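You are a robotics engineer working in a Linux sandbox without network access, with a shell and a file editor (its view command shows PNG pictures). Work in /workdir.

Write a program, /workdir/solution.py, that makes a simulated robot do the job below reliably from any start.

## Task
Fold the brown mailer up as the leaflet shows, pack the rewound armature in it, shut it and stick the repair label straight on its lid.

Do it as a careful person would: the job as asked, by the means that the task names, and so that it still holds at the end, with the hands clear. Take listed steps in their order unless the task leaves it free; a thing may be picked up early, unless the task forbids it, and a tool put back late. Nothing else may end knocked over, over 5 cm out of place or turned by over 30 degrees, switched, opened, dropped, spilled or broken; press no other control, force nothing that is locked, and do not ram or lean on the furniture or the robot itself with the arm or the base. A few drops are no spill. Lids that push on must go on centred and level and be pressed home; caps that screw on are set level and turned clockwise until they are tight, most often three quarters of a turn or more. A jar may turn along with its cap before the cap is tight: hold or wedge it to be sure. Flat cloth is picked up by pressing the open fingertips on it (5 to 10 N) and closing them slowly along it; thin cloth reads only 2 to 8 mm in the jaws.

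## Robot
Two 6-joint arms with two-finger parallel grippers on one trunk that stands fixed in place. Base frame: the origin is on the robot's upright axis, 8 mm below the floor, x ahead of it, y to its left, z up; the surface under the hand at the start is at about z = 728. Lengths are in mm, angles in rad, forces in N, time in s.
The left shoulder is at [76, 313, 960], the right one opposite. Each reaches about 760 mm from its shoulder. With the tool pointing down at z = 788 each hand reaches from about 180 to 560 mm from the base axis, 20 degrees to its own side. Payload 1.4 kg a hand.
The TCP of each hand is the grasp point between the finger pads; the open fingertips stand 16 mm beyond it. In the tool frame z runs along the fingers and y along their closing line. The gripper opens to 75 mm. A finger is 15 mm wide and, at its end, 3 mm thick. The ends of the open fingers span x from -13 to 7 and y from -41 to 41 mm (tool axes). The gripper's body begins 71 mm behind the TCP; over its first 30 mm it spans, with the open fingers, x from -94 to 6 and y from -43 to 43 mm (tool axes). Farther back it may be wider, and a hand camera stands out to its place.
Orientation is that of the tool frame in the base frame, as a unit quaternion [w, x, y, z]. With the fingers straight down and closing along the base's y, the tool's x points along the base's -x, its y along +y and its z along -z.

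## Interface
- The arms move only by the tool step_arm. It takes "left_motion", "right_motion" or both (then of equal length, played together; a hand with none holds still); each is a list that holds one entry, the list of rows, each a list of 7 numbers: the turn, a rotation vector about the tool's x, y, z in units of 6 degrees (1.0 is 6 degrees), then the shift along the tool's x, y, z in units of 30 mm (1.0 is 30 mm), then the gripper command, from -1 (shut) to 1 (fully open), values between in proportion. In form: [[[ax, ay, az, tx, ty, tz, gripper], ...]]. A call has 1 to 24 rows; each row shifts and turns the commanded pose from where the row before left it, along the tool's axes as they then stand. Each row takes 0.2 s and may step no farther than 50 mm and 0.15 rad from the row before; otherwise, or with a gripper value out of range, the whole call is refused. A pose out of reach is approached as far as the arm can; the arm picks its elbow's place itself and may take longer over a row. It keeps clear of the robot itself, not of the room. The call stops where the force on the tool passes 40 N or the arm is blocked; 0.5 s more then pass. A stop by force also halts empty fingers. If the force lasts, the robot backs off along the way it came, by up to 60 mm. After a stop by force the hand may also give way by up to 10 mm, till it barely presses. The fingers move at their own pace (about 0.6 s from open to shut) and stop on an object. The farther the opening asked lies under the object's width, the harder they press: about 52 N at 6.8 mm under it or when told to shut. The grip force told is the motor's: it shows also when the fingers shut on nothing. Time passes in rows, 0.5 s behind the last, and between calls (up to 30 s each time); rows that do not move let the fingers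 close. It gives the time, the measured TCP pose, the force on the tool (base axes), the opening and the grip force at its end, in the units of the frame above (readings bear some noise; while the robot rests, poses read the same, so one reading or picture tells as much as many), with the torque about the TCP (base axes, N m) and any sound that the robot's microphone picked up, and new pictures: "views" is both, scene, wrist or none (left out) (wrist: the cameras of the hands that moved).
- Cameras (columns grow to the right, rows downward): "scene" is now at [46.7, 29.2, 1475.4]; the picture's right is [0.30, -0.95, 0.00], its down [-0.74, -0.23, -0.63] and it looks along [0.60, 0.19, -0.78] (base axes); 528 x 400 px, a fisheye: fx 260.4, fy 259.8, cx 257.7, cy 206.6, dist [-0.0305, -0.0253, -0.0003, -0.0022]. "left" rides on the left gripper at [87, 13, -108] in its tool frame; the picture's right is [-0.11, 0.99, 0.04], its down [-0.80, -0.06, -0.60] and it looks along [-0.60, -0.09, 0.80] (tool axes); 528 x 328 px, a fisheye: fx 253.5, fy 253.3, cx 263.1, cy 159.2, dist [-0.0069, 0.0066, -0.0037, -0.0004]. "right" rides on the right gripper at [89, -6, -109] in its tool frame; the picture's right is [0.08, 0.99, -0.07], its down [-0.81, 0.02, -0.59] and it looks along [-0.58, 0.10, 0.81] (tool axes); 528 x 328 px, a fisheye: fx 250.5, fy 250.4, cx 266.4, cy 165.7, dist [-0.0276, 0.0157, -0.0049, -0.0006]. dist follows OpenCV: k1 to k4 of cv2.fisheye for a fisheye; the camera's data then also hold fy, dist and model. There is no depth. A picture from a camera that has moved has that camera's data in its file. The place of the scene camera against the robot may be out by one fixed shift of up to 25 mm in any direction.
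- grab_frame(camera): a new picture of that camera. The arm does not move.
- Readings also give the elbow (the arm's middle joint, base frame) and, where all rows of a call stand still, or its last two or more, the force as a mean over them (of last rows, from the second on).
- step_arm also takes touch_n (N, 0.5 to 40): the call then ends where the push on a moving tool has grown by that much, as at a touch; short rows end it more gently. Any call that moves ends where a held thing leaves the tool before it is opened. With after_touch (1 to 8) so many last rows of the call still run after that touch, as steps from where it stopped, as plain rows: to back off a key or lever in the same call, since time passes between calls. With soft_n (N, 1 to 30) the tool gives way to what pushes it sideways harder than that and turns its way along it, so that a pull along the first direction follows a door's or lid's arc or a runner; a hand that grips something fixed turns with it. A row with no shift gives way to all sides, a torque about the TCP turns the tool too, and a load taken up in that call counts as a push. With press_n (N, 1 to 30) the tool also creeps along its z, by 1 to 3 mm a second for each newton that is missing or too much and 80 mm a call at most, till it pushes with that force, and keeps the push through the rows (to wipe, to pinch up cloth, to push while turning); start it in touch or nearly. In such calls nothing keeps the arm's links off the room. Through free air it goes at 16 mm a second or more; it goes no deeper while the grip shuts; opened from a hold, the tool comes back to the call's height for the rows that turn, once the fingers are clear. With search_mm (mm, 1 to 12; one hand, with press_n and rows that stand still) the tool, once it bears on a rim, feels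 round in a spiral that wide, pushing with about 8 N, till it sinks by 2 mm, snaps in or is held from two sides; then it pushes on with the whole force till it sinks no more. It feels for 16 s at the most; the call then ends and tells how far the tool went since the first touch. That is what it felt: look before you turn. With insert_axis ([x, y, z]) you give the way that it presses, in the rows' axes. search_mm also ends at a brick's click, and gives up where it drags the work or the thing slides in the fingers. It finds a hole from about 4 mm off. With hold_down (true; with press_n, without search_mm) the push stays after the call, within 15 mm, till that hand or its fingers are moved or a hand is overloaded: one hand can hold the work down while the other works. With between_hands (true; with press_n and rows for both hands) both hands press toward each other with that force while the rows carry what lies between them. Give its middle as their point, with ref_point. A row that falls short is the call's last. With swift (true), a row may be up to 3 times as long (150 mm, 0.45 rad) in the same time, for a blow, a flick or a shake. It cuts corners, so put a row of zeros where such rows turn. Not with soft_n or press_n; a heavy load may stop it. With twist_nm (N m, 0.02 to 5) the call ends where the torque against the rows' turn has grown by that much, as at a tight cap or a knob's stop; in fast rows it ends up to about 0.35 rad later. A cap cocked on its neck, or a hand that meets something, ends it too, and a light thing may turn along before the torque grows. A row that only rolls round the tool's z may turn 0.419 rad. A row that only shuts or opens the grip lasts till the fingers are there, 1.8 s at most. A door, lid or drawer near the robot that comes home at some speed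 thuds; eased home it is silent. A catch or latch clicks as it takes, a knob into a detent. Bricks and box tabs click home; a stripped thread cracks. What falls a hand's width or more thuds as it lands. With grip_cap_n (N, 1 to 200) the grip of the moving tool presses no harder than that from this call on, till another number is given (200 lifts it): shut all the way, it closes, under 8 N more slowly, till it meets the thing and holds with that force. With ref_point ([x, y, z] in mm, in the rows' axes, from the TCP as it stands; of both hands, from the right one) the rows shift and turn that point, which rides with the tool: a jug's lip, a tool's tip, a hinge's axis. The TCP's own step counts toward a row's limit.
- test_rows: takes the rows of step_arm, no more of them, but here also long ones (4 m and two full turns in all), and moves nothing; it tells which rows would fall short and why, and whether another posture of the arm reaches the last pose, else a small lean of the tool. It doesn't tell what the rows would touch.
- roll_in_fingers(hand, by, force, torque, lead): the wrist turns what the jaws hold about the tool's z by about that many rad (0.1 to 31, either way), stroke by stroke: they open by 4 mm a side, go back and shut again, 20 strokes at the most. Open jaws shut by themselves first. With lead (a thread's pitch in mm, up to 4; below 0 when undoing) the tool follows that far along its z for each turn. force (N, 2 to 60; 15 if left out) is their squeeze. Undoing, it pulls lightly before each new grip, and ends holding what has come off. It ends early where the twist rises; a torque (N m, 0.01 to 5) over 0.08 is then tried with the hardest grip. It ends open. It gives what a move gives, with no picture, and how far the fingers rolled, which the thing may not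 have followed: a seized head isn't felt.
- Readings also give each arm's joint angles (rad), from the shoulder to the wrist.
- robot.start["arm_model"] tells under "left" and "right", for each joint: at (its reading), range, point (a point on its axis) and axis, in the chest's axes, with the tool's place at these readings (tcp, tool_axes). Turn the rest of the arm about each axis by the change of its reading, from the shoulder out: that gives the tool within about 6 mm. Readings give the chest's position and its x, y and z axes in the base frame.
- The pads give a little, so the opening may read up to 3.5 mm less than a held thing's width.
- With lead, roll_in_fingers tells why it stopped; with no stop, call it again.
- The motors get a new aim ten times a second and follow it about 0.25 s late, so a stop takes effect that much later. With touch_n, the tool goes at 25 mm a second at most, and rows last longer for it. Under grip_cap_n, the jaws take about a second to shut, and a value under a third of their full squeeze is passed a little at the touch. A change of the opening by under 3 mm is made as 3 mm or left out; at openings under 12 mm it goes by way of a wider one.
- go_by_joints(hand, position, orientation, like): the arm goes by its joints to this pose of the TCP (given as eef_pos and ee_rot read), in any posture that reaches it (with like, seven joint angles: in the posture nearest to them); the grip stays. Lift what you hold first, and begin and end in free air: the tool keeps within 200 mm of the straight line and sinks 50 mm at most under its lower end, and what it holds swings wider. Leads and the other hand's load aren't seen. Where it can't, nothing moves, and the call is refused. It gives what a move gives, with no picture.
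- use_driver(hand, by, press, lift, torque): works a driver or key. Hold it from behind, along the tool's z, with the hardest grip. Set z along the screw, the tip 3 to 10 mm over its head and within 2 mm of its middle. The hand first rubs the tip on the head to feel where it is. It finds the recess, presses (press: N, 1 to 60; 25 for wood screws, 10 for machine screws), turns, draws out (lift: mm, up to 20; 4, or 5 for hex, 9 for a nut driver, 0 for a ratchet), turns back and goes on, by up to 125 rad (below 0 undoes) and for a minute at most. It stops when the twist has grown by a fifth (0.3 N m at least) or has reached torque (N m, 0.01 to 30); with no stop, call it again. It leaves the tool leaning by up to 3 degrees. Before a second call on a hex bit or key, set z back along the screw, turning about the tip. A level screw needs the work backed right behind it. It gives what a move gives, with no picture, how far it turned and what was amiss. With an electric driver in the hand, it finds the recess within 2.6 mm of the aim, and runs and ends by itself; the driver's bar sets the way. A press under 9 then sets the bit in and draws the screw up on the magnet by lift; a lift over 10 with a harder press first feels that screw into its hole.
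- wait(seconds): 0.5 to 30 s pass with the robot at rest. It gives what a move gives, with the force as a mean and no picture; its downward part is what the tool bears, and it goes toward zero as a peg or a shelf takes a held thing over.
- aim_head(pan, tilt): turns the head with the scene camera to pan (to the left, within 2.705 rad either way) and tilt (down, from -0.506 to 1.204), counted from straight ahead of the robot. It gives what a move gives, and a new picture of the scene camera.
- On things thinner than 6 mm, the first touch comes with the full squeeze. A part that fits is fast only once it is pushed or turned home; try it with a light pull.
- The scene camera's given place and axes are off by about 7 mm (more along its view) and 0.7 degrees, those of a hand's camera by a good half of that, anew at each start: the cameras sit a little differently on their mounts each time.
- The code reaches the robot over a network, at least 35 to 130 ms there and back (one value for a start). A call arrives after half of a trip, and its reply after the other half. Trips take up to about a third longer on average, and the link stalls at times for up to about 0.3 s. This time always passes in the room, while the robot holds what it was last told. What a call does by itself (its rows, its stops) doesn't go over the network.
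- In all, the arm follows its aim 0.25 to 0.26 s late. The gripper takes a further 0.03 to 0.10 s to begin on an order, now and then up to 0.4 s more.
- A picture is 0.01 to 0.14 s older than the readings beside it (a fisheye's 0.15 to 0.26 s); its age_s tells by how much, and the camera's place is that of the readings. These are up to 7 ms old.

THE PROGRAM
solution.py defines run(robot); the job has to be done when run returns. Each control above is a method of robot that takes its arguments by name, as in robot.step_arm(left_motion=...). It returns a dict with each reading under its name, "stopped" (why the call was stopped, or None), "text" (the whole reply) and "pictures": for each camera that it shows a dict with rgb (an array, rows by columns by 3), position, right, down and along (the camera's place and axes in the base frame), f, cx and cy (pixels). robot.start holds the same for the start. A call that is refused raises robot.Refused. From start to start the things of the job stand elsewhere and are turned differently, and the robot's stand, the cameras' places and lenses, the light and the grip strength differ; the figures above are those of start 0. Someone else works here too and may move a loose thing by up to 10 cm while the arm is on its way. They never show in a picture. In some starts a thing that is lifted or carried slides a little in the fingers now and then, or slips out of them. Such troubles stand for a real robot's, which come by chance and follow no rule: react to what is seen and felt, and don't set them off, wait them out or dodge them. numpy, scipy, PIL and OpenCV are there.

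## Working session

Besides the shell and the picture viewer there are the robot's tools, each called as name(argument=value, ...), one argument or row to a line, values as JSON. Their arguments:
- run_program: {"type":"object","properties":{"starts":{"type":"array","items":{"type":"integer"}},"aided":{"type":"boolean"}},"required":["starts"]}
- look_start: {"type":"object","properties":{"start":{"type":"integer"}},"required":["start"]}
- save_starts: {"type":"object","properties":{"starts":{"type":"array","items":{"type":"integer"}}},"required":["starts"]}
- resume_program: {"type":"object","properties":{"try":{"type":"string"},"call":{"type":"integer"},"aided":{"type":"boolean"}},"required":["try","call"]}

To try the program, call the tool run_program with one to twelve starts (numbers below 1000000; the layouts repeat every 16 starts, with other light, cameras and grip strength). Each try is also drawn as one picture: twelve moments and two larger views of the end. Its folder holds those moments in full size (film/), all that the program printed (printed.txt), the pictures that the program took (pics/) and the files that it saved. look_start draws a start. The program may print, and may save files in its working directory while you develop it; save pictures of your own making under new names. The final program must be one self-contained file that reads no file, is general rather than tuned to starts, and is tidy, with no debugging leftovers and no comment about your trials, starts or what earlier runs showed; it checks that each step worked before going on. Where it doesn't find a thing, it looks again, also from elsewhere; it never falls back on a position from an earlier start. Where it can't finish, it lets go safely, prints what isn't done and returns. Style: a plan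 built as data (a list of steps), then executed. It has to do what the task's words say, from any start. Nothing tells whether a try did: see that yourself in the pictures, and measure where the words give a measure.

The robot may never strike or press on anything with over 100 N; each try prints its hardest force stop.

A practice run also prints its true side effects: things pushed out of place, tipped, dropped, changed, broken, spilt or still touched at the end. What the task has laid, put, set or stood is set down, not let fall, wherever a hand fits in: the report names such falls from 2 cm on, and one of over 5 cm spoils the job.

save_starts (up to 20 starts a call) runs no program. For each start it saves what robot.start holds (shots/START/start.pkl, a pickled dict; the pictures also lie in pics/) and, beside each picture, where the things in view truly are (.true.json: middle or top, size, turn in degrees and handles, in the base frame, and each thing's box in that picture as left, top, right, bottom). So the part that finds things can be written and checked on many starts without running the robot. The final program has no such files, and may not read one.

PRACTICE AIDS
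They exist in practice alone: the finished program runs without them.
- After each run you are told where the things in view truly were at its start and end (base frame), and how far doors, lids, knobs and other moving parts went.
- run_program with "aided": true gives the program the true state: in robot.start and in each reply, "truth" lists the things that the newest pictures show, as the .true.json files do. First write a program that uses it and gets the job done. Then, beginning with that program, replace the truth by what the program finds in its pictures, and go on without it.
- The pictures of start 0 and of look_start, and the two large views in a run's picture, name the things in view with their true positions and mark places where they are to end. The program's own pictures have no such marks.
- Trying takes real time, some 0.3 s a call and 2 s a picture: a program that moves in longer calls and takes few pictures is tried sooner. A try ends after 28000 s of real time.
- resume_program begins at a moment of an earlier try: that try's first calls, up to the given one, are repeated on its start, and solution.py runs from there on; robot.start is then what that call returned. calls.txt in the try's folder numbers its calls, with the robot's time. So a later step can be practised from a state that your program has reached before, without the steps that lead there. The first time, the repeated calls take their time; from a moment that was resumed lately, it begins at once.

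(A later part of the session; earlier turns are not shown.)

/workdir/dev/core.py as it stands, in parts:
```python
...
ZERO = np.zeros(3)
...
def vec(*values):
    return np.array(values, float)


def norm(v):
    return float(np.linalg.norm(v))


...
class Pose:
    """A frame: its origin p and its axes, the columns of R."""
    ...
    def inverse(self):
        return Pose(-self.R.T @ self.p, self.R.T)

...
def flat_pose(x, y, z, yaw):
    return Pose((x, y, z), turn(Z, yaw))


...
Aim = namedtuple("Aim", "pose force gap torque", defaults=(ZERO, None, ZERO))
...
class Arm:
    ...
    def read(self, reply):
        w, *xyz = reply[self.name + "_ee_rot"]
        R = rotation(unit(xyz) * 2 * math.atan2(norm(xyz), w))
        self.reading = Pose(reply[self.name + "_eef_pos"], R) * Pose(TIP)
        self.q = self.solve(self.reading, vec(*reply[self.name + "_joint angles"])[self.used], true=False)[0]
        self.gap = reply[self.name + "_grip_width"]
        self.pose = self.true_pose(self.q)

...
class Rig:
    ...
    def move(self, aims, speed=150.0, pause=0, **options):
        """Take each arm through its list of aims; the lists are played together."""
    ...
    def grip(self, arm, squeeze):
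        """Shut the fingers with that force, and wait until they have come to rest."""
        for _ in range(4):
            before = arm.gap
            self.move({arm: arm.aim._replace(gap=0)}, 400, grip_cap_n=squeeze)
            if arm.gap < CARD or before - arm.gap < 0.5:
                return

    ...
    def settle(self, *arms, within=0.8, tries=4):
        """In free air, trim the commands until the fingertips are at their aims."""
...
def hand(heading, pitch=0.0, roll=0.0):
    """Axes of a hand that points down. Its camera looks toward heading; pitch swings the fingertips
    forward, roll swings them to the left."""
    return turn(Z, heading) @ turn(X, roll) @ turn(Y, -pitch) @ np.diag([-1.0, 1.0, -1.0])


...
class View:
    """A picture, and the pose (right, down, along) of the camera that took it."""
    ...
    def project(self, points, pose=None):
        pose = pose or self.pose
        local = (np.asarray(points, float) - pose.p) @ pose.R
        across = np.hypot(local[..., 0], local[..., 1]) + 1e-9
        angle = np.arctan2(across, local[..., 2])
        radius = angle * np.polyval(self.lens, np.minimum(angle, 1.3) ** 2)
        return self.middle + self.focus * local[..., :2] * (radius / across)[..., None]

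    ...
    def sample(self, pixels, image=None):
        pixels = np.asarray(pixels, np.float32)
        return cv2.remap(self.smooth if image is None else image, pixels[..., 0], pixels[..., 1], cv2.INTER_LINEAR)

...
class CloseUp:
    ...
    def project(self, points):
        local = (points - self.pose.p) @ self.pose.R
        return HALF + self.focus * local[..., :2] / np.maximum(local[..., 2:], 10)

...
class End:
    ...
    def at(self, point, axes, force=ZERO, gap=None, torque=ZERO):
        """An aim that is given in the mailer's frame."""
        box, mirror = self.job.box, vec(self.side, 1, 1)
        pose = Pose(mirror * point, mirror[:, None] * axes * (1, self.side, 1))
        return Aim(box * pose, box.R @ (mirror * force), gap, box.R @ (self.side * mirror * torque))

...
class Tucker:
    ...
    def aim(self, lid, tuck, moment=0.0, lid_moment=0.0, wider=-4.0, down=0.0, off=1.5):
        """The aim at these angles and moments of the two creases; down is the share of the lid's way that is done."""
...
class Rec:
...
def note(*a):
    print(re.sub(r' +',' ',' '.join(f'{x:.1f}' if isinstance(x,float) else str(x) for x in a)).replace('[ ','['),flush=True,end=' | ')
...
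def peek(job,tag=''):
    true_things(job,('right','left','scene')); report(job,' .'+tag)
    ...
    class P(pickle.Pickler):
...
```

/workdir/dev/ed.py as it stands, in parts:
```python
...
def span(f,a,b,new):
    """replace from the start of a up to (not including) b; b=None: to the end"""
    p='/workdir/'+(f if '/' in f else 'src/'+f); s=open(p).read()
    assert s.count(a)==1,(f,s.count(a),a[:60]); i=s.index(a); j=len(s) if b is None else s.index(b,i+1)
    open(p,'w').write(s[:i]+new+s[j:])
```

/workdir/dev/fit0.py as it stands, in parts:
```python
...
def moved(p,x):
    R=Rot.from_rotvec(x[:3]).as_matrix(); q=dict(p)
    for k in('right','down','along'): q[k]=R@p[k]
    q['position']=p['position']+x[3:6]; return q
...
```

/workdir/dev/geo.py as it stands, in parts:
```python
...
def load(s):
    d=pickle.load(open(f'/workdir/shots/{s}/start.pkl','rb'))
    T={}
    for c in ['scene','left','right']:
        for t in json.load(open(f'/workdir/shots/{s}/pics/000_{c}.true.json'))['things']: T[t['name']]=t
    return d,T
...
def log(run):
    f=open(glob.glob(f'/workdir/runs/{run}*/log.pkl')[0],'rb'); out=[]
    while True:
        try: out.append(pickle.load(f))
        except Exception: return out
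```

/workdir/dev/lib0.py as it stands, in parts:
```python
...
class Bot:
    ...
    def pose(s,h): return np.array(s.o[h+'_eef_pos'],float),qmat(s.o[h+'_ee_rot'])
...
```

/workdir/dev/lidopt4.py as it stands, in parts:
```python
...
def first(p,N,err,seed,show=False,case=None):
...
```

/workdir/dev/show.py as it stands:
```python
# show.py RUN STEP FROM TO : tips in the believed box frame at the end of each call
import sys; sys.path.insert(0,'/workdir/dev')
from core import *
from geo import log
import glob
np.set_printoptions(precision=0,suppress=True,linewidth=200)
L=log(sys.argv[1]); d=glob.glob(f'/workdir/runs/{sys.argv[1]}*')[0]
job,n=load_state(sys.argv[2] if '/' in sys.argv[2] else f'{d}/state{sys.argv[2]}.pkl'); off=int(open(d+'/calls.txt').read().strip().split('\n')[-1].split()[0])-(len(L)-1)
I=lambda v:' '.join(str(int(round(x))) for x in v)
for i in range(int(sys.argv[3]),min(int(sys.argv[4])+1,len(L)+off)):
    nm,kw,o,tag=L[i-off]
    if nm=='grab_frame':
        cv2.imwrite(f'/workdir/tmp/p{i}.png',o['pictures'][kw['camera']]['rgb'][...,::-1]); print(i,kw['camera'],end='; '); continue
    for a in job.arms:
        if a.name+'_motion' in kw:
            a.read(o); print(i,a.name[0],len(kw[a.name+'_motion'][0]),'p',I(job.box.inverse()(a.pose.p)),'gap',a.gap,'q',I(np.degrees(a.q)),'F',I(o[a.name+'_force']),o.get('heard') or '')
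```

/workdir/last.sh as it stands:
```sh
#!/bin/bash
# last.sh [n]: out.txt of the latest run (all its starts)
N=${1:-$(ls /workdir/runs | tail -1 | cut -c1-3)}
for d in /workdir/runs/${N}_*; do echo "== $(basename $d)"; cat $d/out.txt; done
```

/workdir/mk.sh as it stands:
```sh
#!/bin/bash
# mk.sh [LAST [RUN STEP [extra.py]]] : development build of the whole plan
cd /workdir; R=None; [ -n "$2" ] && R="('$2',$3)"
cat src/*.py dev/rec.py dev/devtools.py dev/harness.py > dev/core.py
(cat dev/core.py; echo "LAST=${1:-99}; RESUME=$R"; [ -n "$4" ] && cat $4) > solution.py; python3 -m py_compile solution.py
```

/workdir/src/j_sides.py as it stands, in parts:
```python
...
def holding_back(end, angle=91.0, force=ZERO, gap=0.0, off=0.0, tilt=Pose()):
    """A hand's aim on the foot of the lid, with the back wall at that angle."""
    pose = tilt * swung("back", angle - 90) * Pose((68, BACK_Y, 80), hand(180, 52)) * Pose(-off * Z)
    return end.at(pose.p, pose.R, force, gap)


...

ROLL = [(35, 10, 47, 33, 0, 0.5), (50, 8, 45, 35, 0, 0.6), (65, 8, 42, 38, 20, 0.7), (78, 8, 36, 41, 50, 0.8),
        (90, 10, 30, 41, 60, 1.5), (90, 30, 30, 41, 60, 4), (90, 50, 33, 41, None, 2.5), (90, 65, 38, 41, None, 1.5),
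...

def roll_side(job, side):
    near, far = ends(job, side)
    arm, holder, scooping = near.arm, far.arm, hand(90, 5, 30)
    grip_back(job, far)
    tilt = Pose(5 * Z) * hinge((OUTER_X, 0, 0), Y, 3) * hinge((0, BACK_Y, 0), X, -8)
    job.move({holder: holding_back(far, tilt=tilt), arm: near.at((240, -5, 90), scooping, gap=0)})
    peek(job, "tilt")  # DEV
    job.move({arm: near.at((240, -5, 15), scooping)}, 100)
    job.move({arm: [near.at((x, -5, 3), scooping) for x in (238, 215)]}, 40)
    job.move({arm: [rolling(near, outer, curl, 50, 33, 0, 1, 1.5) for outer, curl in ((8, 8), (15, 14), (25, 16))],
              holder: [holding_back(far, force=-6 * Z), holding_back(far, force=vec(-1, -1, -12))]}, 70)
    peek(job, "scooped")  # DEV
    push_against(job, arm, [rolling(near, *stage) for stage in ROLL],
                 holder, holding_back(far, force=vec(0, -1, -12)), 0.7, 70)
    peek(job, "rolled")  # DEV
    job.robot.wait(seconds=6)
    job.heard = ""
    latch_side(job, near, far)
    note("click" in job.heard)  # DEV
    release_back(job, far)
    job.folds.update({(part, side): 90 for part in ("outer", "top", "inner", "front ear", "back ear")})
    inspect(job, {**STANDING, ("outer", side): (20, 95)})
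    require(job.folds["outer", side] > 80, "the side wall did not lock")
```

View /workdir/runs/101_start2/film.png

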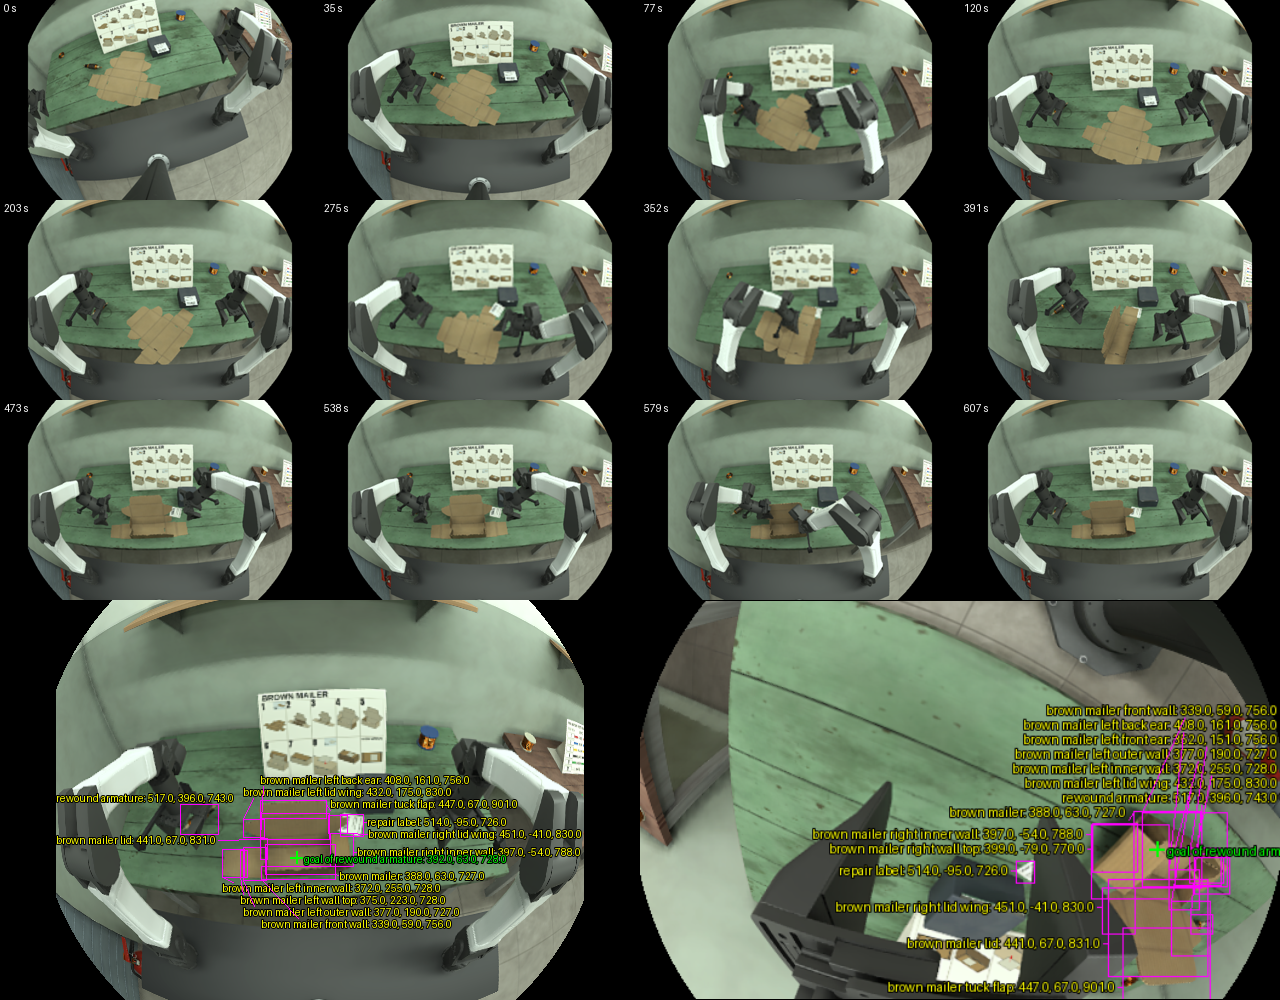

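```bash
cd /workdir && cat > dev/moved.py <<'E'
# moved.py RUN : calls at which things other than the mailer moved
import sys; sys.path.insert(0,'/workdir/dev')
from geo import log
import numpy as np
L=log(sys.argv[1]); last={}
for i,(nm,kw,o,tag) in enumerate(L):
    for t in o.get('truth') or []:
        if t['name'].startswith('brown mailer') or 'centre' not in t: continue
        c=np.array(t['centre']); p=last.get(t['name'])
        if p is None or np.linalg.norm(c-p[1])>3: print(i,'(prev seen',p and p[0],')',t['name'],c,t.get('yaw'),t.get('tilt')); last[t['name']]=(i,c)
        else: last[t['name']]=(i,p[1])
E
cat dev/geo.py; python3 dev/moved.py 101_start2; sed -n 100,175p runs/101_start2/calls.txt | cut -c1-100 | head -5
```

```text
import pickle,json,numpy as np,cv2
def load(s):
    d=pickle.load(open(f'/workdir/shots/{s}/start.pkl','rb'))
    T={}
    for c in ['scene','left','right']:
        for t in json.load(open(f'/workdir/shots/{s}/pics/000_{c}.true.json'))['things']: T[t['name']]=t
    return d,T
def project(p,P):
    P=np.asarray(P,float)-p['position']
    x,y,z=P@p['right'],P@p['down'],P@p['along']
    r=np.hypot(x,y)+1e-9; t=np.arctan2(r,z); k=p['dist']
    td=t*(1+k[0]*t**2+k[1]*t**4+k[2]*t**6+k[3]*t**8)
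    return np.stack([p['cx']+p['f']*td*x/r,p['cy']+p['fy']*td*y/r],-1)
def ray(p,uv):
    uv=np.asarray(uv,float); a=(uv[...,0]-p['cx'])/p['f']; b=(uv[...,1]-p['cy'])/p['fy']
    td=np.hypot(a,b)+1e-9; t=td.copy(); k=p['dist']
    for _ in range(12): t=td/(1+k[0]*t**2+k[1]*t**4+k[2]*t**6+k[3]*t**8)
    s=np.sin(t)/td
    return (a*s)[...,None]*np.array(p['right'])+(b*s)[...,None]*np.array(p['down'])+np.cos(t)[...,None]*np.array(p['along'])
def onz(p,uv,z):
    d=ray(p,uv); return p['position']+d*((z-p['position'][2])/d[...,2:3])
import glob
def log(run):
    f=open(glob.glob(f'/workdir/runs/{run}*/log.pkl')[0],'rb'); out=[]
    while True:
        try: out.append(pickle.load(f))
        except Exception: return out
0 (prev seen None ) rewound armature [595. 276. 743.] 64.0 0
0 (prev seen None ) repair label [ 546. -177.  801.] -86.0 0
24 (prev seen None ) label feeder [ 596. -173.  763.] -86.0 0
40 (prev seen None ) leaflet [796. -10. 858.] -85.0 0
42 (prev seen 41 ) rewound armature [524. 384. 761.] -36.0 24
42 (prev seen None ) salvaged wire skein [857. 603. 733.] -140.0 0
43 (prev seen 42 ) rewound armature [518. 395. 760.] -45.0 26
44 (prev seen 43 ) rewound armature [516. 395. 743.] -44.0 26
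58 (prev seen 57 ) repair label [ 547. -177.  796.] -86.0 0
59 (prev seen 58 ) repair label [ 546. -177.  801.] -86.0 0
67 (prev seen 66 ) repair label [ 547. -177.  796.] -86.0 0
68 (prev seen 67 ) repair label [ 546. -177.  801.] -86.0 0
78 (prev seen 77 ) repair label [ 547. -177.  797.] -86.0 0
80 (prev seen 79 ) repair label [ 546. -177.  800.] -85.0 0
90 (prev seen 89 ) repair label [ 547. -178.  797.] -85.0 0
92 (prev seen 91 ) repair label [ 546. -178.  801.] -85.0 0
99 (prev seen 98 ) repair label [ 546. -179.  798.] -85.0 0
100 (prev seen 99 ) repair label [ 547. -179.  795.] -85.0 0
101 (prev seen 100 ) repair label [ 546. -179.  801.] -85.0 0
130 (prev seen 129 ) repair label [ 545. -180.  797.] -84.0 0
131 (prev seen 130 ) repair label [ 536. -152.  804.] -80.0 99
132 (prev seen 131 ) repair label [ 534. -149.  803.] -74.0 109
133 (prev seen 132 ) repair label [ 537. -138.  804.] -89.0 97
133 (prev seen 132 ) label feeder [ 599. -172.  763.] -88.0 0
134 (prev seen 133 ) repair label [ 526. -121.  795.] -143.0 90
135 (prev seen 134 ) repair label [ 531. -106.  769.] 70.0 64
139 (prev seen 138 ) repair label [ 521. -101.  761.] 95.0 55
140 (prev seen 139 ) repair label [ 518. -101.  746.] 141.0 29
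207 (prev seen 206 ) repair label [ 513. -101.  755.] 158.0 48
208 (prev seen 207 ) repair label [ 515. -101.  737.] 156.0 17
218 (prev seen 217 ) repair label [ 512. -105.  751.] 166.0 46
219 (prev seen 218 ) repair label [514. -95. 726.] 166.0 0
100 157.9 s step_arm
101 160.9 s step_arm
102 161.7 s step_arm
103 162.5 s step_arm
104 163.4 s step_arm
```

```bash
cd /workdir; python3 dev/show.py 101_start1 10 250 272 | cut -c1-200; python3 dev/show.py 101_start2 10 338 360 | cut -c1-200
```

```text
250 left; 251 scene; 252 l 24 p -75 43 78 gap 2.2 q 15 30 117 7 44 -57 F 0 2 11 
252 r 24 p 77 -2 45 gap 52.4 q 28 28 130 -18 81 29 F -7 -3 4 
253 l 8 p -75 43 77 gap 2.2 q 15 30 117 7 44 -57 F 1 3 12 
253 r 8 p 84 2 20 gap 27.6 q 36 33 122 -7 101 25 F -1 0 3 
254 right; 255 left; 256 scene; 258 r 4 p 90 0 24 gap 16.8 q 38 33 119 -2 105 24 F -2 -3 0 
259 l 3 p -77 42 77 gap 2.2 q 15 30 117 7 44 -57 F -1 -2 12 
259 r 3 p 101 2 22 gap 16.0 q 37 33 120 -2 107 23 F 0 5 0 
260 right; 261 left; 262 scene; 263 r 4 p 101 -5 6 gap 16.0 q 37 36 120 -3 106 23 F -3 3 8 click
264 right; 265 left; 266 scene; 267 l 8 p -74 43 79 gap 2.2 q 15 30 117 6 44 -57 F 2 1 8 
267 r 8 p 97 0 73 gap 29.6 q 37 26 116 10 106 23 F 4 3 -4 
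268 r 3 p 93 -10 74 gap 0.0 q 36 27 111 19 101 24 F 0 0 2 
269 r 1 p 93 -10 73 gap 0.0 q 36 27 112 18 100 24 F 0 1 0 
270 r 1 p 93 -11 74 gap 0.0 q 36 27 111 19 101 24 F -2 -1 1 
271 r 1 p 93 -10 74 gap 0.0 q 36 27 111 19 100 24 F -1 0 0 
272 r 1 p 93 -10 74 gap 0.0 q 36 27 111 19 100 24 F -2 -1 1 
338 l 24 p -78 42 74 gap 2.4 q 7 27 120 15 39 -72 F 1 3 13 
338 r 24 p 77 4 49 gap 52.5 q 35 30 125 -14 86 41 F -6 -7 7 
339 l 8 p -78 42 74 gap 2.4 q 7 27 120 15 39 -71 F 1 -1 11 
339 r 8 p 84 4 21 gap 28.0 q 42 37 113 2 104 37 F -3 -3 3 
340 right; 341 left; 342 scene; 344 r 4 p 91 2 23 gap 11.5 q 44 38 110 8 109 35 F -4 -4 3 
345 l 3 p -80 42 74 gap 2.1 q 6 27 120 16 39 -72 F 3 -2 12 
345 r 3 p 100 4 21 gap 15.7 q 43 38 111 7 110 35 F -1 6 0 
346 right; 347 left; 348 scene; 349 r 4 p 101 -3 6 gap 16.1 q 43 40 112 6 108 35 F 0 6 6 
350 right; 351 left; 352 scene; 353 l 8 p -77 43 76 gap 2.1 q 7 27 120 15 39 -71 F 0 3 8 
353 r 8 p 96 -1 73 gap 28.7 q 44 30 108 19 109 35 F -1 -2 -3 
354 r 3 p 91 -8 76 gap 0.0 q 42 32 104 26 103 36 F 0 0 1 
355 r 10 p 94 -13 65 gap 0.0 q 42 33 104 26 102 36 F -3 -2 0 
356 r 2 p 93 -24 100 gap 0.0 q 43 27 105 30 103 38 F 3 3 -1 
357 l 3 p -71 50 79 gap 2.1 q 6 30 115 20 37 -72 F 3 1 -2 
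358 l 2 p -69 52 80 gap 44.8 q 6 31 112 23 36 -73 F -7 0 1 
359 l 4 p -160 59 154 gap 44.8 q -8 27 99 59 36 -96 F -4 -2 -1 
360 l 10 p -194 10 151 gap 74.9 q -6 11 114 52 53 -92 F 2 1 0 
360 r 10 p 190 9 146 gap 74.5 q 16 23 101 47 55 -68 F -7 0 -2 
```

```bash
cd /workdir && cat > dev/folds.py <<'E'
# folds.py RUN FROM TO names... : true fold angles at each group of pictures
import sys; sys.path.insert(0,'/workdir/dev')
from geo import log
import glob
S={'front wall':'F','back wall':'B','lid':'lid','tuck flap':'tuck'}
for s_ in ('left','right'):
    for a_,b_ in (('outer wall','o'),('wall top','t'),('inner wall','i'),('front ear','fe'),('back ear','be'),('lid wing','w')): S[s_+' '+a_]=s_[0].upper()+b_
L=log(sys.argv[1]); d=glob.glob(f'/workdir/runs/{sys.argv[1]}*')[0]
off=int(open(d+'/calls.txt').read().strip().split('\n')[-1].split()[0])-(len(L)-1); T={}
for i in range(max(int(sys.argv[2]),off+1),min(int(sys.argv[3])+1,len(L)+off)):
    nm,kw,o,tag=L[i-off]
    T.update({S[t['name'][13:]]:t['now'] for t in o.get('truth') or [] if 'now' in t})
    if o.get('heard'): print(i,o['heard'])
    if nm=='grab_frame' and (i+1-off>=len(L) or L[i+1-off][0]!='grab_frame'): print(i,*[f'{k}={T[k]}' for k in sys.argv[4:] if k in T]); T={}
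E
for a in "1 235 281" "2 323 367" "4 248 296" "5 263 302"; do set -- $a; echo == $1; python3 dev/folds.py 101_start$1 $2 $3 F B Rfe Rbe Ro Rt Ri; done
```

```text
== 1
245 F=85.1 B=81.8 Rfe=102.1 Rbe=90.9 Ro=0.0 Rt=0.1 Ri=-0.0
251 B=89.1 Rbe=90.8 Ro=23.8 Rt=11.5 Ri=10.5
256 F=85.0 B=90.0 Rfe=91.4 Rbe=90.9 Ro=89.4 Rt=95.7 Ri=62.1
262 F=84.9 B=90.3 Rfe=89.4 Ro=89.8 Rt=75.4 Ri=104.9
263 click
266 F=88.3 B=90.3 Rfe=89.4 Ro=89.7 Rt=81.5 Ri=98.9
281 F=88.4 B=90.4 Rfe=89.4 Ro=89.5 Rt=94.8 Ri=84.5
== 2
331 F=85.6 B=80.8 Rfe=100.3 Rbe=89.0 Ro=0.2 Rt=-0.2 Ri=0.0
337 B=90.0 Rbe=88.9 Ro=25.7 Rt=11.0 Ri=10.0
342 F=85.6 B=91.4 Rfe=89.6 Rbe=89.3 Ro=88.2 Rt=77.2 Ri=80.3
348 F=85.5 B=91.3 Rfe=89.5 Ro=90.0 Rt=69.5 Ri=110.5
352 F=85.5 B=91.3 Rfe=89.4 Ro=89.9 Rt=72.2 Ri=107.9
363 F=85.6 B=85.8 Rfe=91.7 Rbe=88.9 Ro=42.6 Rt=44.2 Ri=62.1
== 4
257 F=86.2 B=81.5 Rfe=93.9 Rbe=93.0 Ro=0.2 Rt=0.0 Ri=-0.1
263 F=86.2 B=90.0 Rfe=93.9 Ro=24.4 Rt=10.8 Ri=9.8
268 F=86.2 B=88.9 Rfe=90.7 Rbe=92.7 Ro=90.4 Rt=98.9 Ri=52.3
277 F=86.1 B=89.1 Rfe=89.4 Ro=89.2 Rt=75.1 Ri=96.6
281 F=86.1 B=89.1 Rfe=89.4 Ro=89.2 Rt=75.0 Ri=96.6
292 F=86.1 B=85.1 Rfe=89.2 Rbe=88.9 Ro=49.8 Rt=57.7 Ri=55.2
== 5
270 F=86.4 B=81.4 Rfe=102.1 Rbe=89.3 Ro=0.0 Rt=0.1 Ri=-0.1
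276 B=86.8 Rbe=89.2 Ro=23.7 Rt=12.8 Ri=11.8
281 F=86.4 B=86.9 Rfe=93.3 Rbe=89.6 Ro=90.1 Rt=98.0 Ri=60.0
287 F=86.2 B=89.4 Rfe=89.4 Ro=89.8 Rt=75.3 Ri=104.9
288 click
291 F=87.9 B=87.7 Rfe=89.4 Ro=89.6 Rt=81.7 Ri=98.6
302 F=88.5 B=88.7 Rfe=89.4 Ro=89.5 Rt=94.9 Ri=84.3
```

```bash
cd /workdir && python3 dev/show.py 101_start4 10 264 283 | cut -c1-200; python3 - <<'E'
import sys; sys.path.insert(0,'dev')
from geo import log
L=log('101_start4')
for i in range(269,275):
    nm,kw,o,tag=L[i]; print(i,nm,{k:(v if 'motion' not in k else [round(r[6]*37.5+37.5,1) for r in v[0]]) for k,v in kw.items() if k not in('position','orientation','like')},o.get('stopped'),o.get('right_grip_width'),o.get('right_grasp_force'))
E
```

```text
264 l 24 p -75 45 77 gap 2.3 q 2 33 112 26 41 -78 F 0 3 13 
264 r 24 p 79 3 45 gap 51.7 q 40 35 120 -15 90 45 F -3 -4 3 
265 l 8 p -75 46 77 gap 2.3 q 2 33 113 26 41 -77 F 0 2 13 
265 r 8 p 84 11 26 gap 28.5 q 46 42 106 3 107 40 F -5 -5 6 
266 right; 267 left; 268 scene; 270 r 4 p 87 7 26 gap 21.7 q 47 42 103 8 110 40 F 1 1 0 
271 l 3 p -75 50 80 gap 2.3 q 2 33 112 25 40 -77 F 0 1 -1 
271 r 3 p 91 10 28 gap 14.8 q 47 42 103 9 110 40 F -1 0 0 
274 l 5 p -76 46 76 gap 2.3 q 2 34 112 26 41 -78 F 2 0 13 
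274 r 5 p 96 8 26 gap 15.2 q 47 43 103 10 112 40 F -2 2 2 
275 right; 276 left; 277 scene; 278 r 4 p 95 7 22 gap 15.2 q 47 43 104 8 111 39 F -2 3 10 
279 right; 280 left; 281 scene; 282 l 8 p -74 46 78 gap 2.3 q 2 34 112 27 41 -78 F 0 1 8 
282 r 8 p 96 -2 71 gap 30.0 q 47 36 102 19 110 39 F -1 1 -2 
283 r 3 p 92 -8 74 gap 0.0 q 45 37 96 27 104 40 F -1 1 0 
269 wait {'seconds': 6} None 28.5 0.7
270 step_arm {'right_motion': [14.2, 0.0, 0.0, 0.0], 'grip_cap_n': 20} None 21.7 16.5
271 step_arm {'right_motion': [0.0, 0.0, 16.0], 'left_motion': [0.0, 0.0, 0.0], 'grip_cap_n': 200} stopped in row 3 (right hand): the held thing left the tool; the commanded pose is now the measured one 14.8 3.2
272 go_by_joints {'hand': 'left'} None 14.8 3.5
273 go_by_joints {'hand': 'right'} None 14.8 3.7
274 step_arm {'left_motion': [0.0, 0.0, 0.0, 0.0, 0.0], 'right_motion': [16.0, 16.0, 16.0, 16.0, 16.0], 'grip_cap_n': 200} None 15.2 4.6
```

```bash
cd /workdir && cat > tmp/e.py <<'E'
import sys; sys.path.insert(0,'dev')
from ed import *
f='src/j_sides.py'
span(f,'ROLL = [','def roll_side','''# The finger starts close to the inner wall's crease, so that the crease before it gives way first.
ROLL = [(35, 10, 47, 33, 0, 0.5), (50, 8, 42, 35, 0, 0.6), (65, 8, 34, 38, 20, 0.7), (78, 8, 24, 41, 50, 0.9),
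        (90, 10, 17, 41, 60, 2), (90, 30, 17, 41, 60, 6), (90, 50, 19, 41, 50, 4), (90, 70, 23, 41, None, 3),
        (90, 92, 30, 32, None, 2.5), (90, 112, 40, 22, None, 2.5), (90, 135, 45, 15, None, 2.5),
        (90, 158, 48, 4, None, 2.5)]


def latch_side(job, near, far):
    """Squeeze the rolled wall, draw its inner half down until the tab clicks into its slot, and press it home."""
    arm, holder, astride, on_top = near.arm, far.arm, hand(90, 32, -2), hand(90, 25)

    def around(x, z, gap, force=ZERO):
        return near.at((x, 0, z), astride, force, gap)

    job.heard = ""
    for push in (6, 7, 8, 8):
        job.move({arm: around(93, 19, 22, -2 * Z)}, 100)
        job.grip(arm, 20)
        job.move({arm: [around(96, 20, 0, push * X), around(98, 20, 16, push * X)],
                  holder: holding_back(far, force=vec(0.8 * push, -1, -12))}, 100, grip_cap_n=200)
        peek(job, "open")  # DEV
        job.move({arm: around(98, 10, 16, vec(push, 0, -1 - push))}, 30)
        peek(job, "drawn")  # DEV
        job.move({arm: [around(96, 12, 16), around(95, 14, 26)], holder: holding_back(far, force=vec(0, -1, -8))}, 100)
        if "click" in job.heard:
            break
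    job.move({arm: around(95, 75, 30)}, 100)
    job.move({arm: [near.at((92, -8, 78), on_top, gap=30), near.at((92, -8, 75), on_top, gap=0)]})
    job.settle(arm, within=1.5)
    job.move({arm: [near.at((92, -8, 63), on_top, -14 * Z), near.at((92, -8, 66), on_top)]}, 50)
    job.move({arm: Aim(arm.aim.pose * Pose(-40 * Z))})


''')
E
cat dev/ed.py; python3 tmp/e.py; cat > dev/rollpeek.py <<'E'
PLAN=[s._replace(tries=1) for s in PLAN]
_pa=push_against
def push_against(job, arm, aims, holder, hold, share, speed):
    for k,a in enumerate(aims):
        _pa(job,arm,[a],holder,hold,share,speed)
        if k>=3: note(job.box.inverse()(arm.pose.p-arm.aim.pose.p+job.box.p).round()); peek(job,str(k))
E
./mk.sh 11 101_start2 10 dev/rollpeek.py
```

```text
def sub(f,old,new,n=1):
    p='/workdir/'+(f if '/' in f else 'src/'+f); s=open(p).read()
    assert s.count(old)>=1 and (n==0 or s.count(old)==n),(f,s.count(old),old[:60])
    open(p,'w').write(s.replace(old,new))
def span(f,a,b,new):
    """replace from the start of a up to (not including) b; b=None: to the end"""
    p='/workdir/'+(f if '/' in f else 'src/'+f); s=open(p).read()
    assert s.count(a)==1,(f,s.count(a),a[:60]); i=s.index(a); j=len(s) if b is None else s.index(b,i+1)
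    open(p,'w').write(s[:i]+new+s[j:])
```

resume_program(
  try="101_start2",
  call=322,
  aided=true,
)

```text
start 2: the program ran to its end; ended at 604 s after 86 calls; force stops 3, the hardest at 40 N; side effects: none; picture: runs/102_start2/film.png
truly, at the start (base frame, mm): brown mailer middle [406.0, 101.0, 727.0], turned -117.0 degrees; rewound armature middle [595.0, 276.0, 743.0], turned 64.0 degrees; brown mailer inside top [410.0, 99.0, 728.0], turned -117.0 degrees; repair label middle [546.0, -177.0, 801.0], turned -86.0 degrees; brown mailer left front ear middle [392.0, 237.0, 727.0], turned to -0.0 degrees (shut 90.0, open 0.0); brown mailer left inner wall middle [494.0, 272.0, 727.0], turned to -0.0 degrees (shut 90.0, open 0.0); brown mailer left wall top middle [480.0, 244.0, 727.0], turned to -0.0 degrees (shut 90.0, open 0.0); brown mailer right inner wall middle [318.0, -71.0, 727.0], turned to -0.0 degrees (shut 90.0, open 0.0); brown mailer left outer wall middle [465.0, 215.0, 727.0], turned to -0.0 degrees (shut 90.0, open 0.0)
truly, at the end (base frame, mm): brown mailer middle [392.0, 65.0, 727.0], turned -86.0 degrees; rewound armature middle [517.0, 396.0, 743.0], turned -44.0 degrees; brown mailer inside top [396.0, 65.0, 728.0], turned -86.0 degrees; repair label middle [514.0, -95.0, 726.0], turned 166.0 degrees; brown mailer right lid wing middle [445.0, -40.0, 830.0], turned to 0.4 degrees (shut 90.0, open 0.0); brown mailer left lid wing middle [430.0, 176.0, 830.0], turned to -0.2 degrees (shut 90.0, open 0.0); brown mailer right wall top middle [399.0, -30.0, 786.0], turned to 88.9 degrees (shut 90.0, open 0.0); brown mailer left inner wall middle [378.0, 257.0, 728.0], turned to 0.1 degrees (shut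 90.0, open 0.0); brown mailer right outer wall middle [399.0, -34.0, 757.0], turned to 89.5 degrees (shut 90.0, open 0.0); brown mailer right inner wall middle [399.0, -27.0, 757.0], turned to 90.4 degrees (shut 90.0, open 0.0); brown mailer left wall top middle [381.0, 225.0, 728.0], turned to 0.3 degrees (shut 90.0, open 0.0); brown mailer left back ear middle [411.0, 163.0, 755.0], turned to 85.1 degrees (shut 90.0, open 0.0); brown mailer left front ear middle [358.0, 153.0, 755.0], turned to 102.2 degrees (shut 90.0, open 0.0); brown mailer left outer wall middle [383.0, 192.0, 727.0], turned to 0.6 degrees (shut 90.0, open 0.0); brown mailer tuck flap middle [438.0, 68.0, 902.0], turned to -1.3 degrees (shut 90.0, open 0.0); brown mailer lid middle [438.0, 68.0, 831.0], turned to 0.0 degrees (shut 90.0, open 0.0)
truly, parts that move: brown mailer left front ear turns from 90 (shut) to 0 (open) degrees: -0 at the start, -17 to 172 on the way, 102.2 at the end; brown mailer left inner wall turns from 90 (shut) to 0 (open) degrees: -0 at the start, -0.6 to 0.2 on the way, 0.1 at the end; brown mailer left wall top turns from 90 (shut) to 0 (open) degrees: -0 at the start, -1.2 to 0.8 on the way, 0.3 at the end; brown mailer right inner wall turns from 90 (shut) to 0 (open) degrees: -0 at the start, -0 to 107.9 on the way, 90.4 at the end; brown mailer left outer wall turns from 90 (shut) to 0 (open) degrees: -0 at the start, -8 to 2.2 on the way, 0.6 at the end; brown mailer front wall turns from 90 (shut) to 0 (open) degrees: 0 at the start, 0 to 144.2 on the way, 88.4 at the end; brown mailer back wall turns from 90 (shut) to 0 (open) degrees: -0 at the start, -0 to 144.8 on the way, 90.4 at the end; brown mailer left back ear turns from 90 (shut) to 0 (open) degrees: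 0 at the start, -19.5 to 144.3 on the way, 85.1 at the end
```

```bash
cd /workdir && ./last.sh
```

```text
== 102_start2
 .tilt err 2,-1,-1 tilt 3 B=83 F=86 Lbe=85 Lfe=102 Rbe=89 Rfe=100 |  .scooped err -4,-0,0 B=91 Ri=10 Ro=26 Rt=11 | [-1. 1. 2.] |  .3 err -4,-0,0 Ri=5 Ro=76 Rt=6 | [-3. -3. -0.] |  .4 err -4,-0,0 Ro=90 | [-4. -5. -1.] |  .5 err -4,-0,0 Ri=11 Rt=21 | [1. -5. -5.] |  .6 err -4,-0,0 Rt=39 | [4. -2. -6.] |  .7 err -4,-0,0 Ri=8 Rt=68 | [1. -2. -4.] |  .8 err -4,-0,0 Rt=88 | [-2. -1. 1.] |  .9 err -4,-0,0 Ri=15 Rt=96 | [-2. 1. 3.] |  .10 err -4,-0,0 Rfe=96 Ri=36 | [-4. 2. 3.] |  .11 err -4,-0,0 Rfe=91 Ri=60 |  .rolled err -4,-0,0 |  .open err -3,-1,0 Ri=108 Rt=72 |  .drawn err -3,-1,0 F=88 Ri=99 Rt=81 | True |  look Lbe=85(74) Lfe=102(87) Ri=90 Rt=89 | #408 10:roll_side (392, 65, -86) | 
cpu 5.8 | 
```

```bash
cd /workdir && python3 - <<'E'
import sys; sys.path.insert(0,'dev')
from geo import log
import cv2, numpy as np
ims=[]
for run,calls in (('101_start5',range(1,12)),('101_start2',range(26,36))):
    L=log(run)
    ims.append(np.hstack([L[i][2]['pictures']['scene']['rgb'][20:300,150:528,::-1] for i in calls if L[i][0]=='grab_frame' and L[i][1]['camera']=='scene'][:3]))
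cv2.imwrite('tmp/a.png',cv2.resize(np.vstack(ims),None,fx=1.3,fy=1.3,interpolation=cv2.INTER_CUBIC))
E
```

```text
(no output)
```

View /workdir/tmp/a.png

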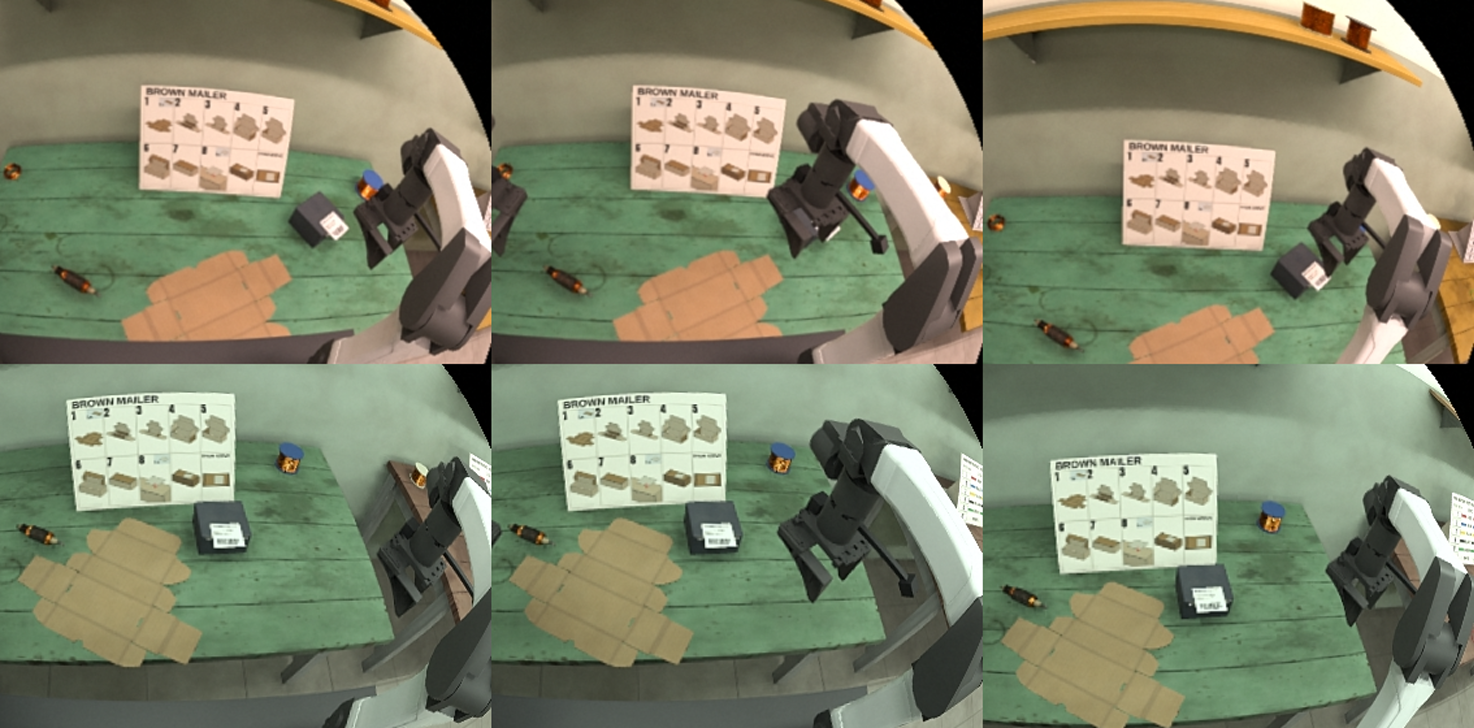

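```bash
cd /workdir && cat dev/evspot.py; cat > dev/labset.py <<'E'
# collects scene views with the label's true pose (on its feeder) from shots and runs -> tmp/labset.pkl
import sys,glob,pickle; sys.path.insert(0,'/workdir/dev')
from geo import *
out=[]
for d in sorted(glob.glob('/workdir/shots/*')):
    s=int(d.split('/')[-1]); st,T=load(s)
    if 'repair label' in T and any(t['name']=='repair label' for t in json.load(open(d+'/pics/000_scene.true.json'))['things']): out.append((f's{s}',st['pictures']['scene'],T))
for d in sorted(glob.glob('/workdir/runs/[0-9]*')):
    if int(d.split('/')[-1][:3])<80: continue
    try: L=log(d.split('/')[-1])
    except Exception: continue
    if not L or 'arm_model' not in L[0][2] or L[0][2]['time_s']>1: continue
    T={}
    for i,(nm,kw,o,tag) in enumerate(L[:60]):
        T.update({t['name']:t for t in o.get('truth') or []})
        if nm=='grab_frame' and L[i-1][0]=='aim_head' and 'repair label' in T: out.append((d.split('/')[-1]+f':{i}',o['pictures']['scene'],dict(T)))
pickle.dump(out,open('/workdir/tmp/labset.pkl','wb')); print(len(out))
E
python3 dev/labset.py; cat > tmp/t.py <<'E'
import sys,pickle; sys.path.insert(0,'/workdir/dev')
from core import *
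rows=[]
for n,p,T in pickle.load(open('tmp/labset.pkl','rb')):
    v=View(p); t=T['repair label']; P=flat_pose(*t['centre'],t['yaw']+90)
    blue=np.log(v.smooth[...,2]+4); w,r,l=v.tints; bench=r<=max(-0.15,np.percentile(r,2)); blue=blue-np.median(blue[bench])
    im=np.float32(np.dstack([w,r,l,blue]))
    a=v.sample(v.project(P([(x,y,0) for x in range(-15,16,5) for y in range(-15,16,5)]))[None],im)[0]
    b=v.sample(v.project(P([(x,y,0) for x in range(60,86,5) for y in range(-30,31,10)]))[None],im)[0]
    rows.append(np.r_[np.median(a,0),np.median(b,0),np.median(r[bench])]); 
    if rows[-1][0]>.15 or rows[-1][1]<-.06 or rows[-1][2]<.15 or rows[-1][6]>-.45 or rows[-1][5]<-.12: print(n,rows[-1].round(2).tolist())
print(np.percentile(rows,[0,5,50,95,100],axis=0).round(2).tolist())
E
python3 tmp/t.py
```

```text
import sys,time; sys.path.insert(0,'/workdir/dev')
from core import *
import geo
REG=cells_near(vec(60,300),690)|cells_near(vec(60,-300),690); ims=[]; O=[]
for s in range(32):
    d,T=geo.load(s); T={**geo.load((s+16)%32)[1],**T}; v=View(d['pictures']['scene']); o=[]; t=time.time(); P=[]
    for n,look,dy in (('brown mailer',BLANK_LOOK,0),('rewound armature',ARMATURE_LOOK,0),('repair label',LABEL_LOOK,90)):
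        p,sc=spot(v,look,720,REG); P.append(p); ok=norm(p.p[:2]-T[n]['centre'][:2])<50 and abs(wrap(p.yaw-T[n]['yaw']-dy,180 if 'arm' in n else 360))<15
        o+=[f'{100*sc:.0f}'+('' if ok else 'X')]
    O.append(f"{s}:"+' '.join(o))
    if s>=16:
        b=Bench(v,*P); im=top_view(v,v.rgb,720)[...,::-1].copy(); im[b.support==0]//=3; im[b.clearance==0,2]=255; ims.append(im[::-1,::-1])
print(' | '.join(O)); cv2.imwrite('tmp/m.png',np.vstack([np.hstack(ims[i:i+4]) for i in range(0,16,4)]))
63
s0 [-0.019999999552965164, -0.019999999552965164, 0.6899999976158142, 0.9399999976158142, -0.09000000357627869, -0.05000000074505806, -0.25999999046325684, 0.009999999776482582, -0.20000000298023224]
s10 [-0.019999999552965164, -0.009999999776482582, 0.5899999737739563, 0.7699999809265137, -0.14000000059604645, -0.05999999865889549, -0.38999998569488525, -0.14000000059604645, -0.2800000011920929]
s11 [-0.05000000074505806, -0.05999999865889549, 0.41999998688697815, 0.6100000143051147, -0.12999999523162842, -0.07999999821186066, -0.4399999976158142, -0.17000000178813934, -0.36000001430511475]
s13 [0.029999999329447746, -0.009999999776482582, 0.28999999165534973, 0.41999998688697815, -0.0, -0.009999999776482582, -0.4099999964237213, -0.20999999344348907, -0.30000001192092896]
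s14 [-0.07999999821186066, -0.03999999910593033, -0.36000001430511475, -0.27000001072883606, -0.07999999821186066, -0.0, 0.33000001311302185, 0.6600000262260437, -0.38999998569488525]
s15 [-0.019999999552965164, 0.019999999552965164, -0.5799999833106995, -0.4300000071525574, -0.019999999552965164, 0.009999999776482582, -0.4300000071525574, -0.23999999463558197, -0.25999999046325684]
s16 [-0.019999999552965164, -0.019999999552965164, 0.44999998807907104, 0.75, -0.07999999821186066, -0.03999999910593033, -0.3799999952316284, -0.019999999552965164, -0.25]
s18 [-0.07999999821186066, -0.009999999776482582, 0.3100000023841858, 0.5, -0.11999999731779099, -0.029999999329447746, -0.3799999952316284, -0.1599999964237213, -0.28999999165534973]
s19 [0.029999999329447746, 0.0, 0.699999988079071, 0.9700000286102295, -0.07999999821186066, -0.03999999910593033, -0.25999999046325684, 0.07999999821186066, -0.3199999928474426]
s2 [-0.03999999910593033, 0.009999999776482582, 0.5299999713897705, 0.7599999904632568, -0.12999999523162842, -0.05000000074505806, -0.33000001311302185, -0.05999999865889549, -0.20000000298023224]
s21 [0.05999999865889549, 0.009999999776482582, 0.550000011920929, 0.7200000286102295, -0.10000000149011612, -0.05000000074505806, -0.4300000071525574, -0.15000000596046448, -0.25]
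s22 [-0.10000000149011612, -0.0, 0.4399999976158142, 0.6000000238418579, -0.17000000178813934, -0.05000000074505806, -0.3400000035762787, -0.15000000596046448, -0.25]
s23 [-0.07000000029802322, -0.019999999552965164, 0.550000011920929, 0.7400000095367432, -0.18000000715255737, -0.03999999910593033, -0.27000001072883606, 0.019999999552965164, -0.23999999463558197]
s25 [-0.10000000149011612, -0.029999999329447746, 0.6399999856948853, 0.8899999856948853, -0.15000000596046448, -0.05000000074505806, -0.36000001430511475, -0.09000000357627869, -0.1899999976158142]
s26 [-0.009999999776482582, 0.019999999552965164, 0.05999999865889549, 0.2199999988079071, -0.12999999523162842, -0.03999999910593033, -0.25999999046325684, -0.029999999329447746, -0.2199999988079071]
s27 [-0.03999999910593033, -0.009999999776482582, 0.5299999713897705, 0.7599999904632568, -0.10999999940395355, -0.05000000074505806, 0.75, 1.0, -0.20999999344348907]
s3 [-0.009999999776482582, 0.019999999552965164, 0.5699999928474426, 0.7799999713897705, -0.12999999523162842, -0.05999999865889549, -0.3700000047683716, -0.12999999523162842, -0.25]
s31 [0.07000000029802322, 0.03999999910593033, 0.41999998688697815, 0.5, -0.10999999940395355, -0.05000000074505806, -0.3700000047683716, -0.18000000715255737, -0.25999999046325684]
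s4 [-0.05000000074505806, -0.009999999776482582, -0.6700000166893005, -0.38999998569488525, -0.05000000074505806, -0.009999999776482582, -0.7099999785423279, -0.4399999976158142, -0.2199999988079071]
s5 [-0.15000000596046448, -0.07000000029802322, 0.6600000262260437, 0.9200000166893005, -0.17000000178813934, -0.05000000074505806, -0.2800000011920929, 0.019999999552965164, -0.3799999952316284]
s8 [-0.019999999552965164, -0.0, 0.550000011920929, 0.800000011920929, -0.18000000715255737, -0.05999999865889549, -0.3799999952316284, -0.029999999329447746, -0.23000000417232513]
087_start23:5 [-0.09000000357627869, -0.029999999329447746, 0.5299999713897705, 0.699999988079071, -0.2199999988079071, -0.07999999821186066, -0.30000001192092896, 0.0, -0.28999999165534973]
087_start23:28 [-0.09000000357627869, -0.029999999329447746, 0.5099999904632568, 0.7300000190734863, -0.2199999988079071, -0.07999999821186066, -0.28999999165534973, 0.019999999552965164, -0.28999999165534973]
101_start2:5 [-0.029999999329447746, 0.009999999776482582, 0.5799999833106995, 0.8100000023841858, -0.12999999523162842, -0.03999999910593033, -0.3100000023841858, -0.029999999329447746, -0.20999999344348907]
101_start2:28 [-0.029999999329447746, 0.009999999776482582, 0.5699999928474426, 0.8100000023841858, -0.11999999731779099, -0.03999999910593033, -0.3100000023841858, -0.03999999910593033, -0.20000000298023224]
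101_start2:31 [-0.029999999329447746, 0.009999999776482582, 0.6000000238418579, 0.8399999737739563, -0.12999999523162842, -0.05000000074505806, -0.2800000011920929, -0.009999999776482582, -0.20000000298023224]
101_start2:34 [0.009999999776482582, 0.0, 0.6299999952316284, 0.8600000143051147, -0.09000000357627869, -0.03999999910593033, -0.3199999928474426, -0.03999999910593033, -0.20999999344348907]
101_start5:5 [-0.15000000596046448, -0.10000000149011612, 0.6000000238418579, 0.8600000143051147, -0.18000000715255737, -0.07000000029802322, -0.3199999928474426, -0.009999999776482582, -0.4000000059604645]
101_start5:8 [0.07000000029802322, -0.0, -1.190000057220459, -1.0399999618530273, -0.05000000074505806, -0.019999999552965164, -0.6100000143051147, -0.36000001430511475, -0.38999998569488525]
101_start5:34 [-0.15000000596046448, -0.09000000357627869, 0.6000000238418579, 0.8500000238418579, -0.18000000715255737, -0.07000000029802322, -0.3100000023841858, 0.0, -0.4000000059604645]
101_start5:37 [-0.03999999910593033, -0.019999999552965164, -0.6200000047683716, -0.4000000059604645, -0.029999999329447746, -0.009999999776482582, -0.9399999976158142, -0.6899999976158142, -0.38999998569488525]
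[[-0.15, -0.1, -1.19, -1.04, -0.22, -0.08, -0.94, -0.69, -0.4], [-0.1, -0.06, -0.56, -0.38, -0.18, -0.08, -0.69, -0.44, -0.39], [-0.02, -0.01, 0.51, 0.73, -0.13, -0.05, -0.46, -0.15, -0.26], [0.04, 0.02, 0.65, 0.92, -0.03, -0.01, -0.26, 0.02, -0.2], [0.07, 0.04, 0.79, 1.0, 0.03, 0.01, 0.75, 1.0, -0.19]]
```

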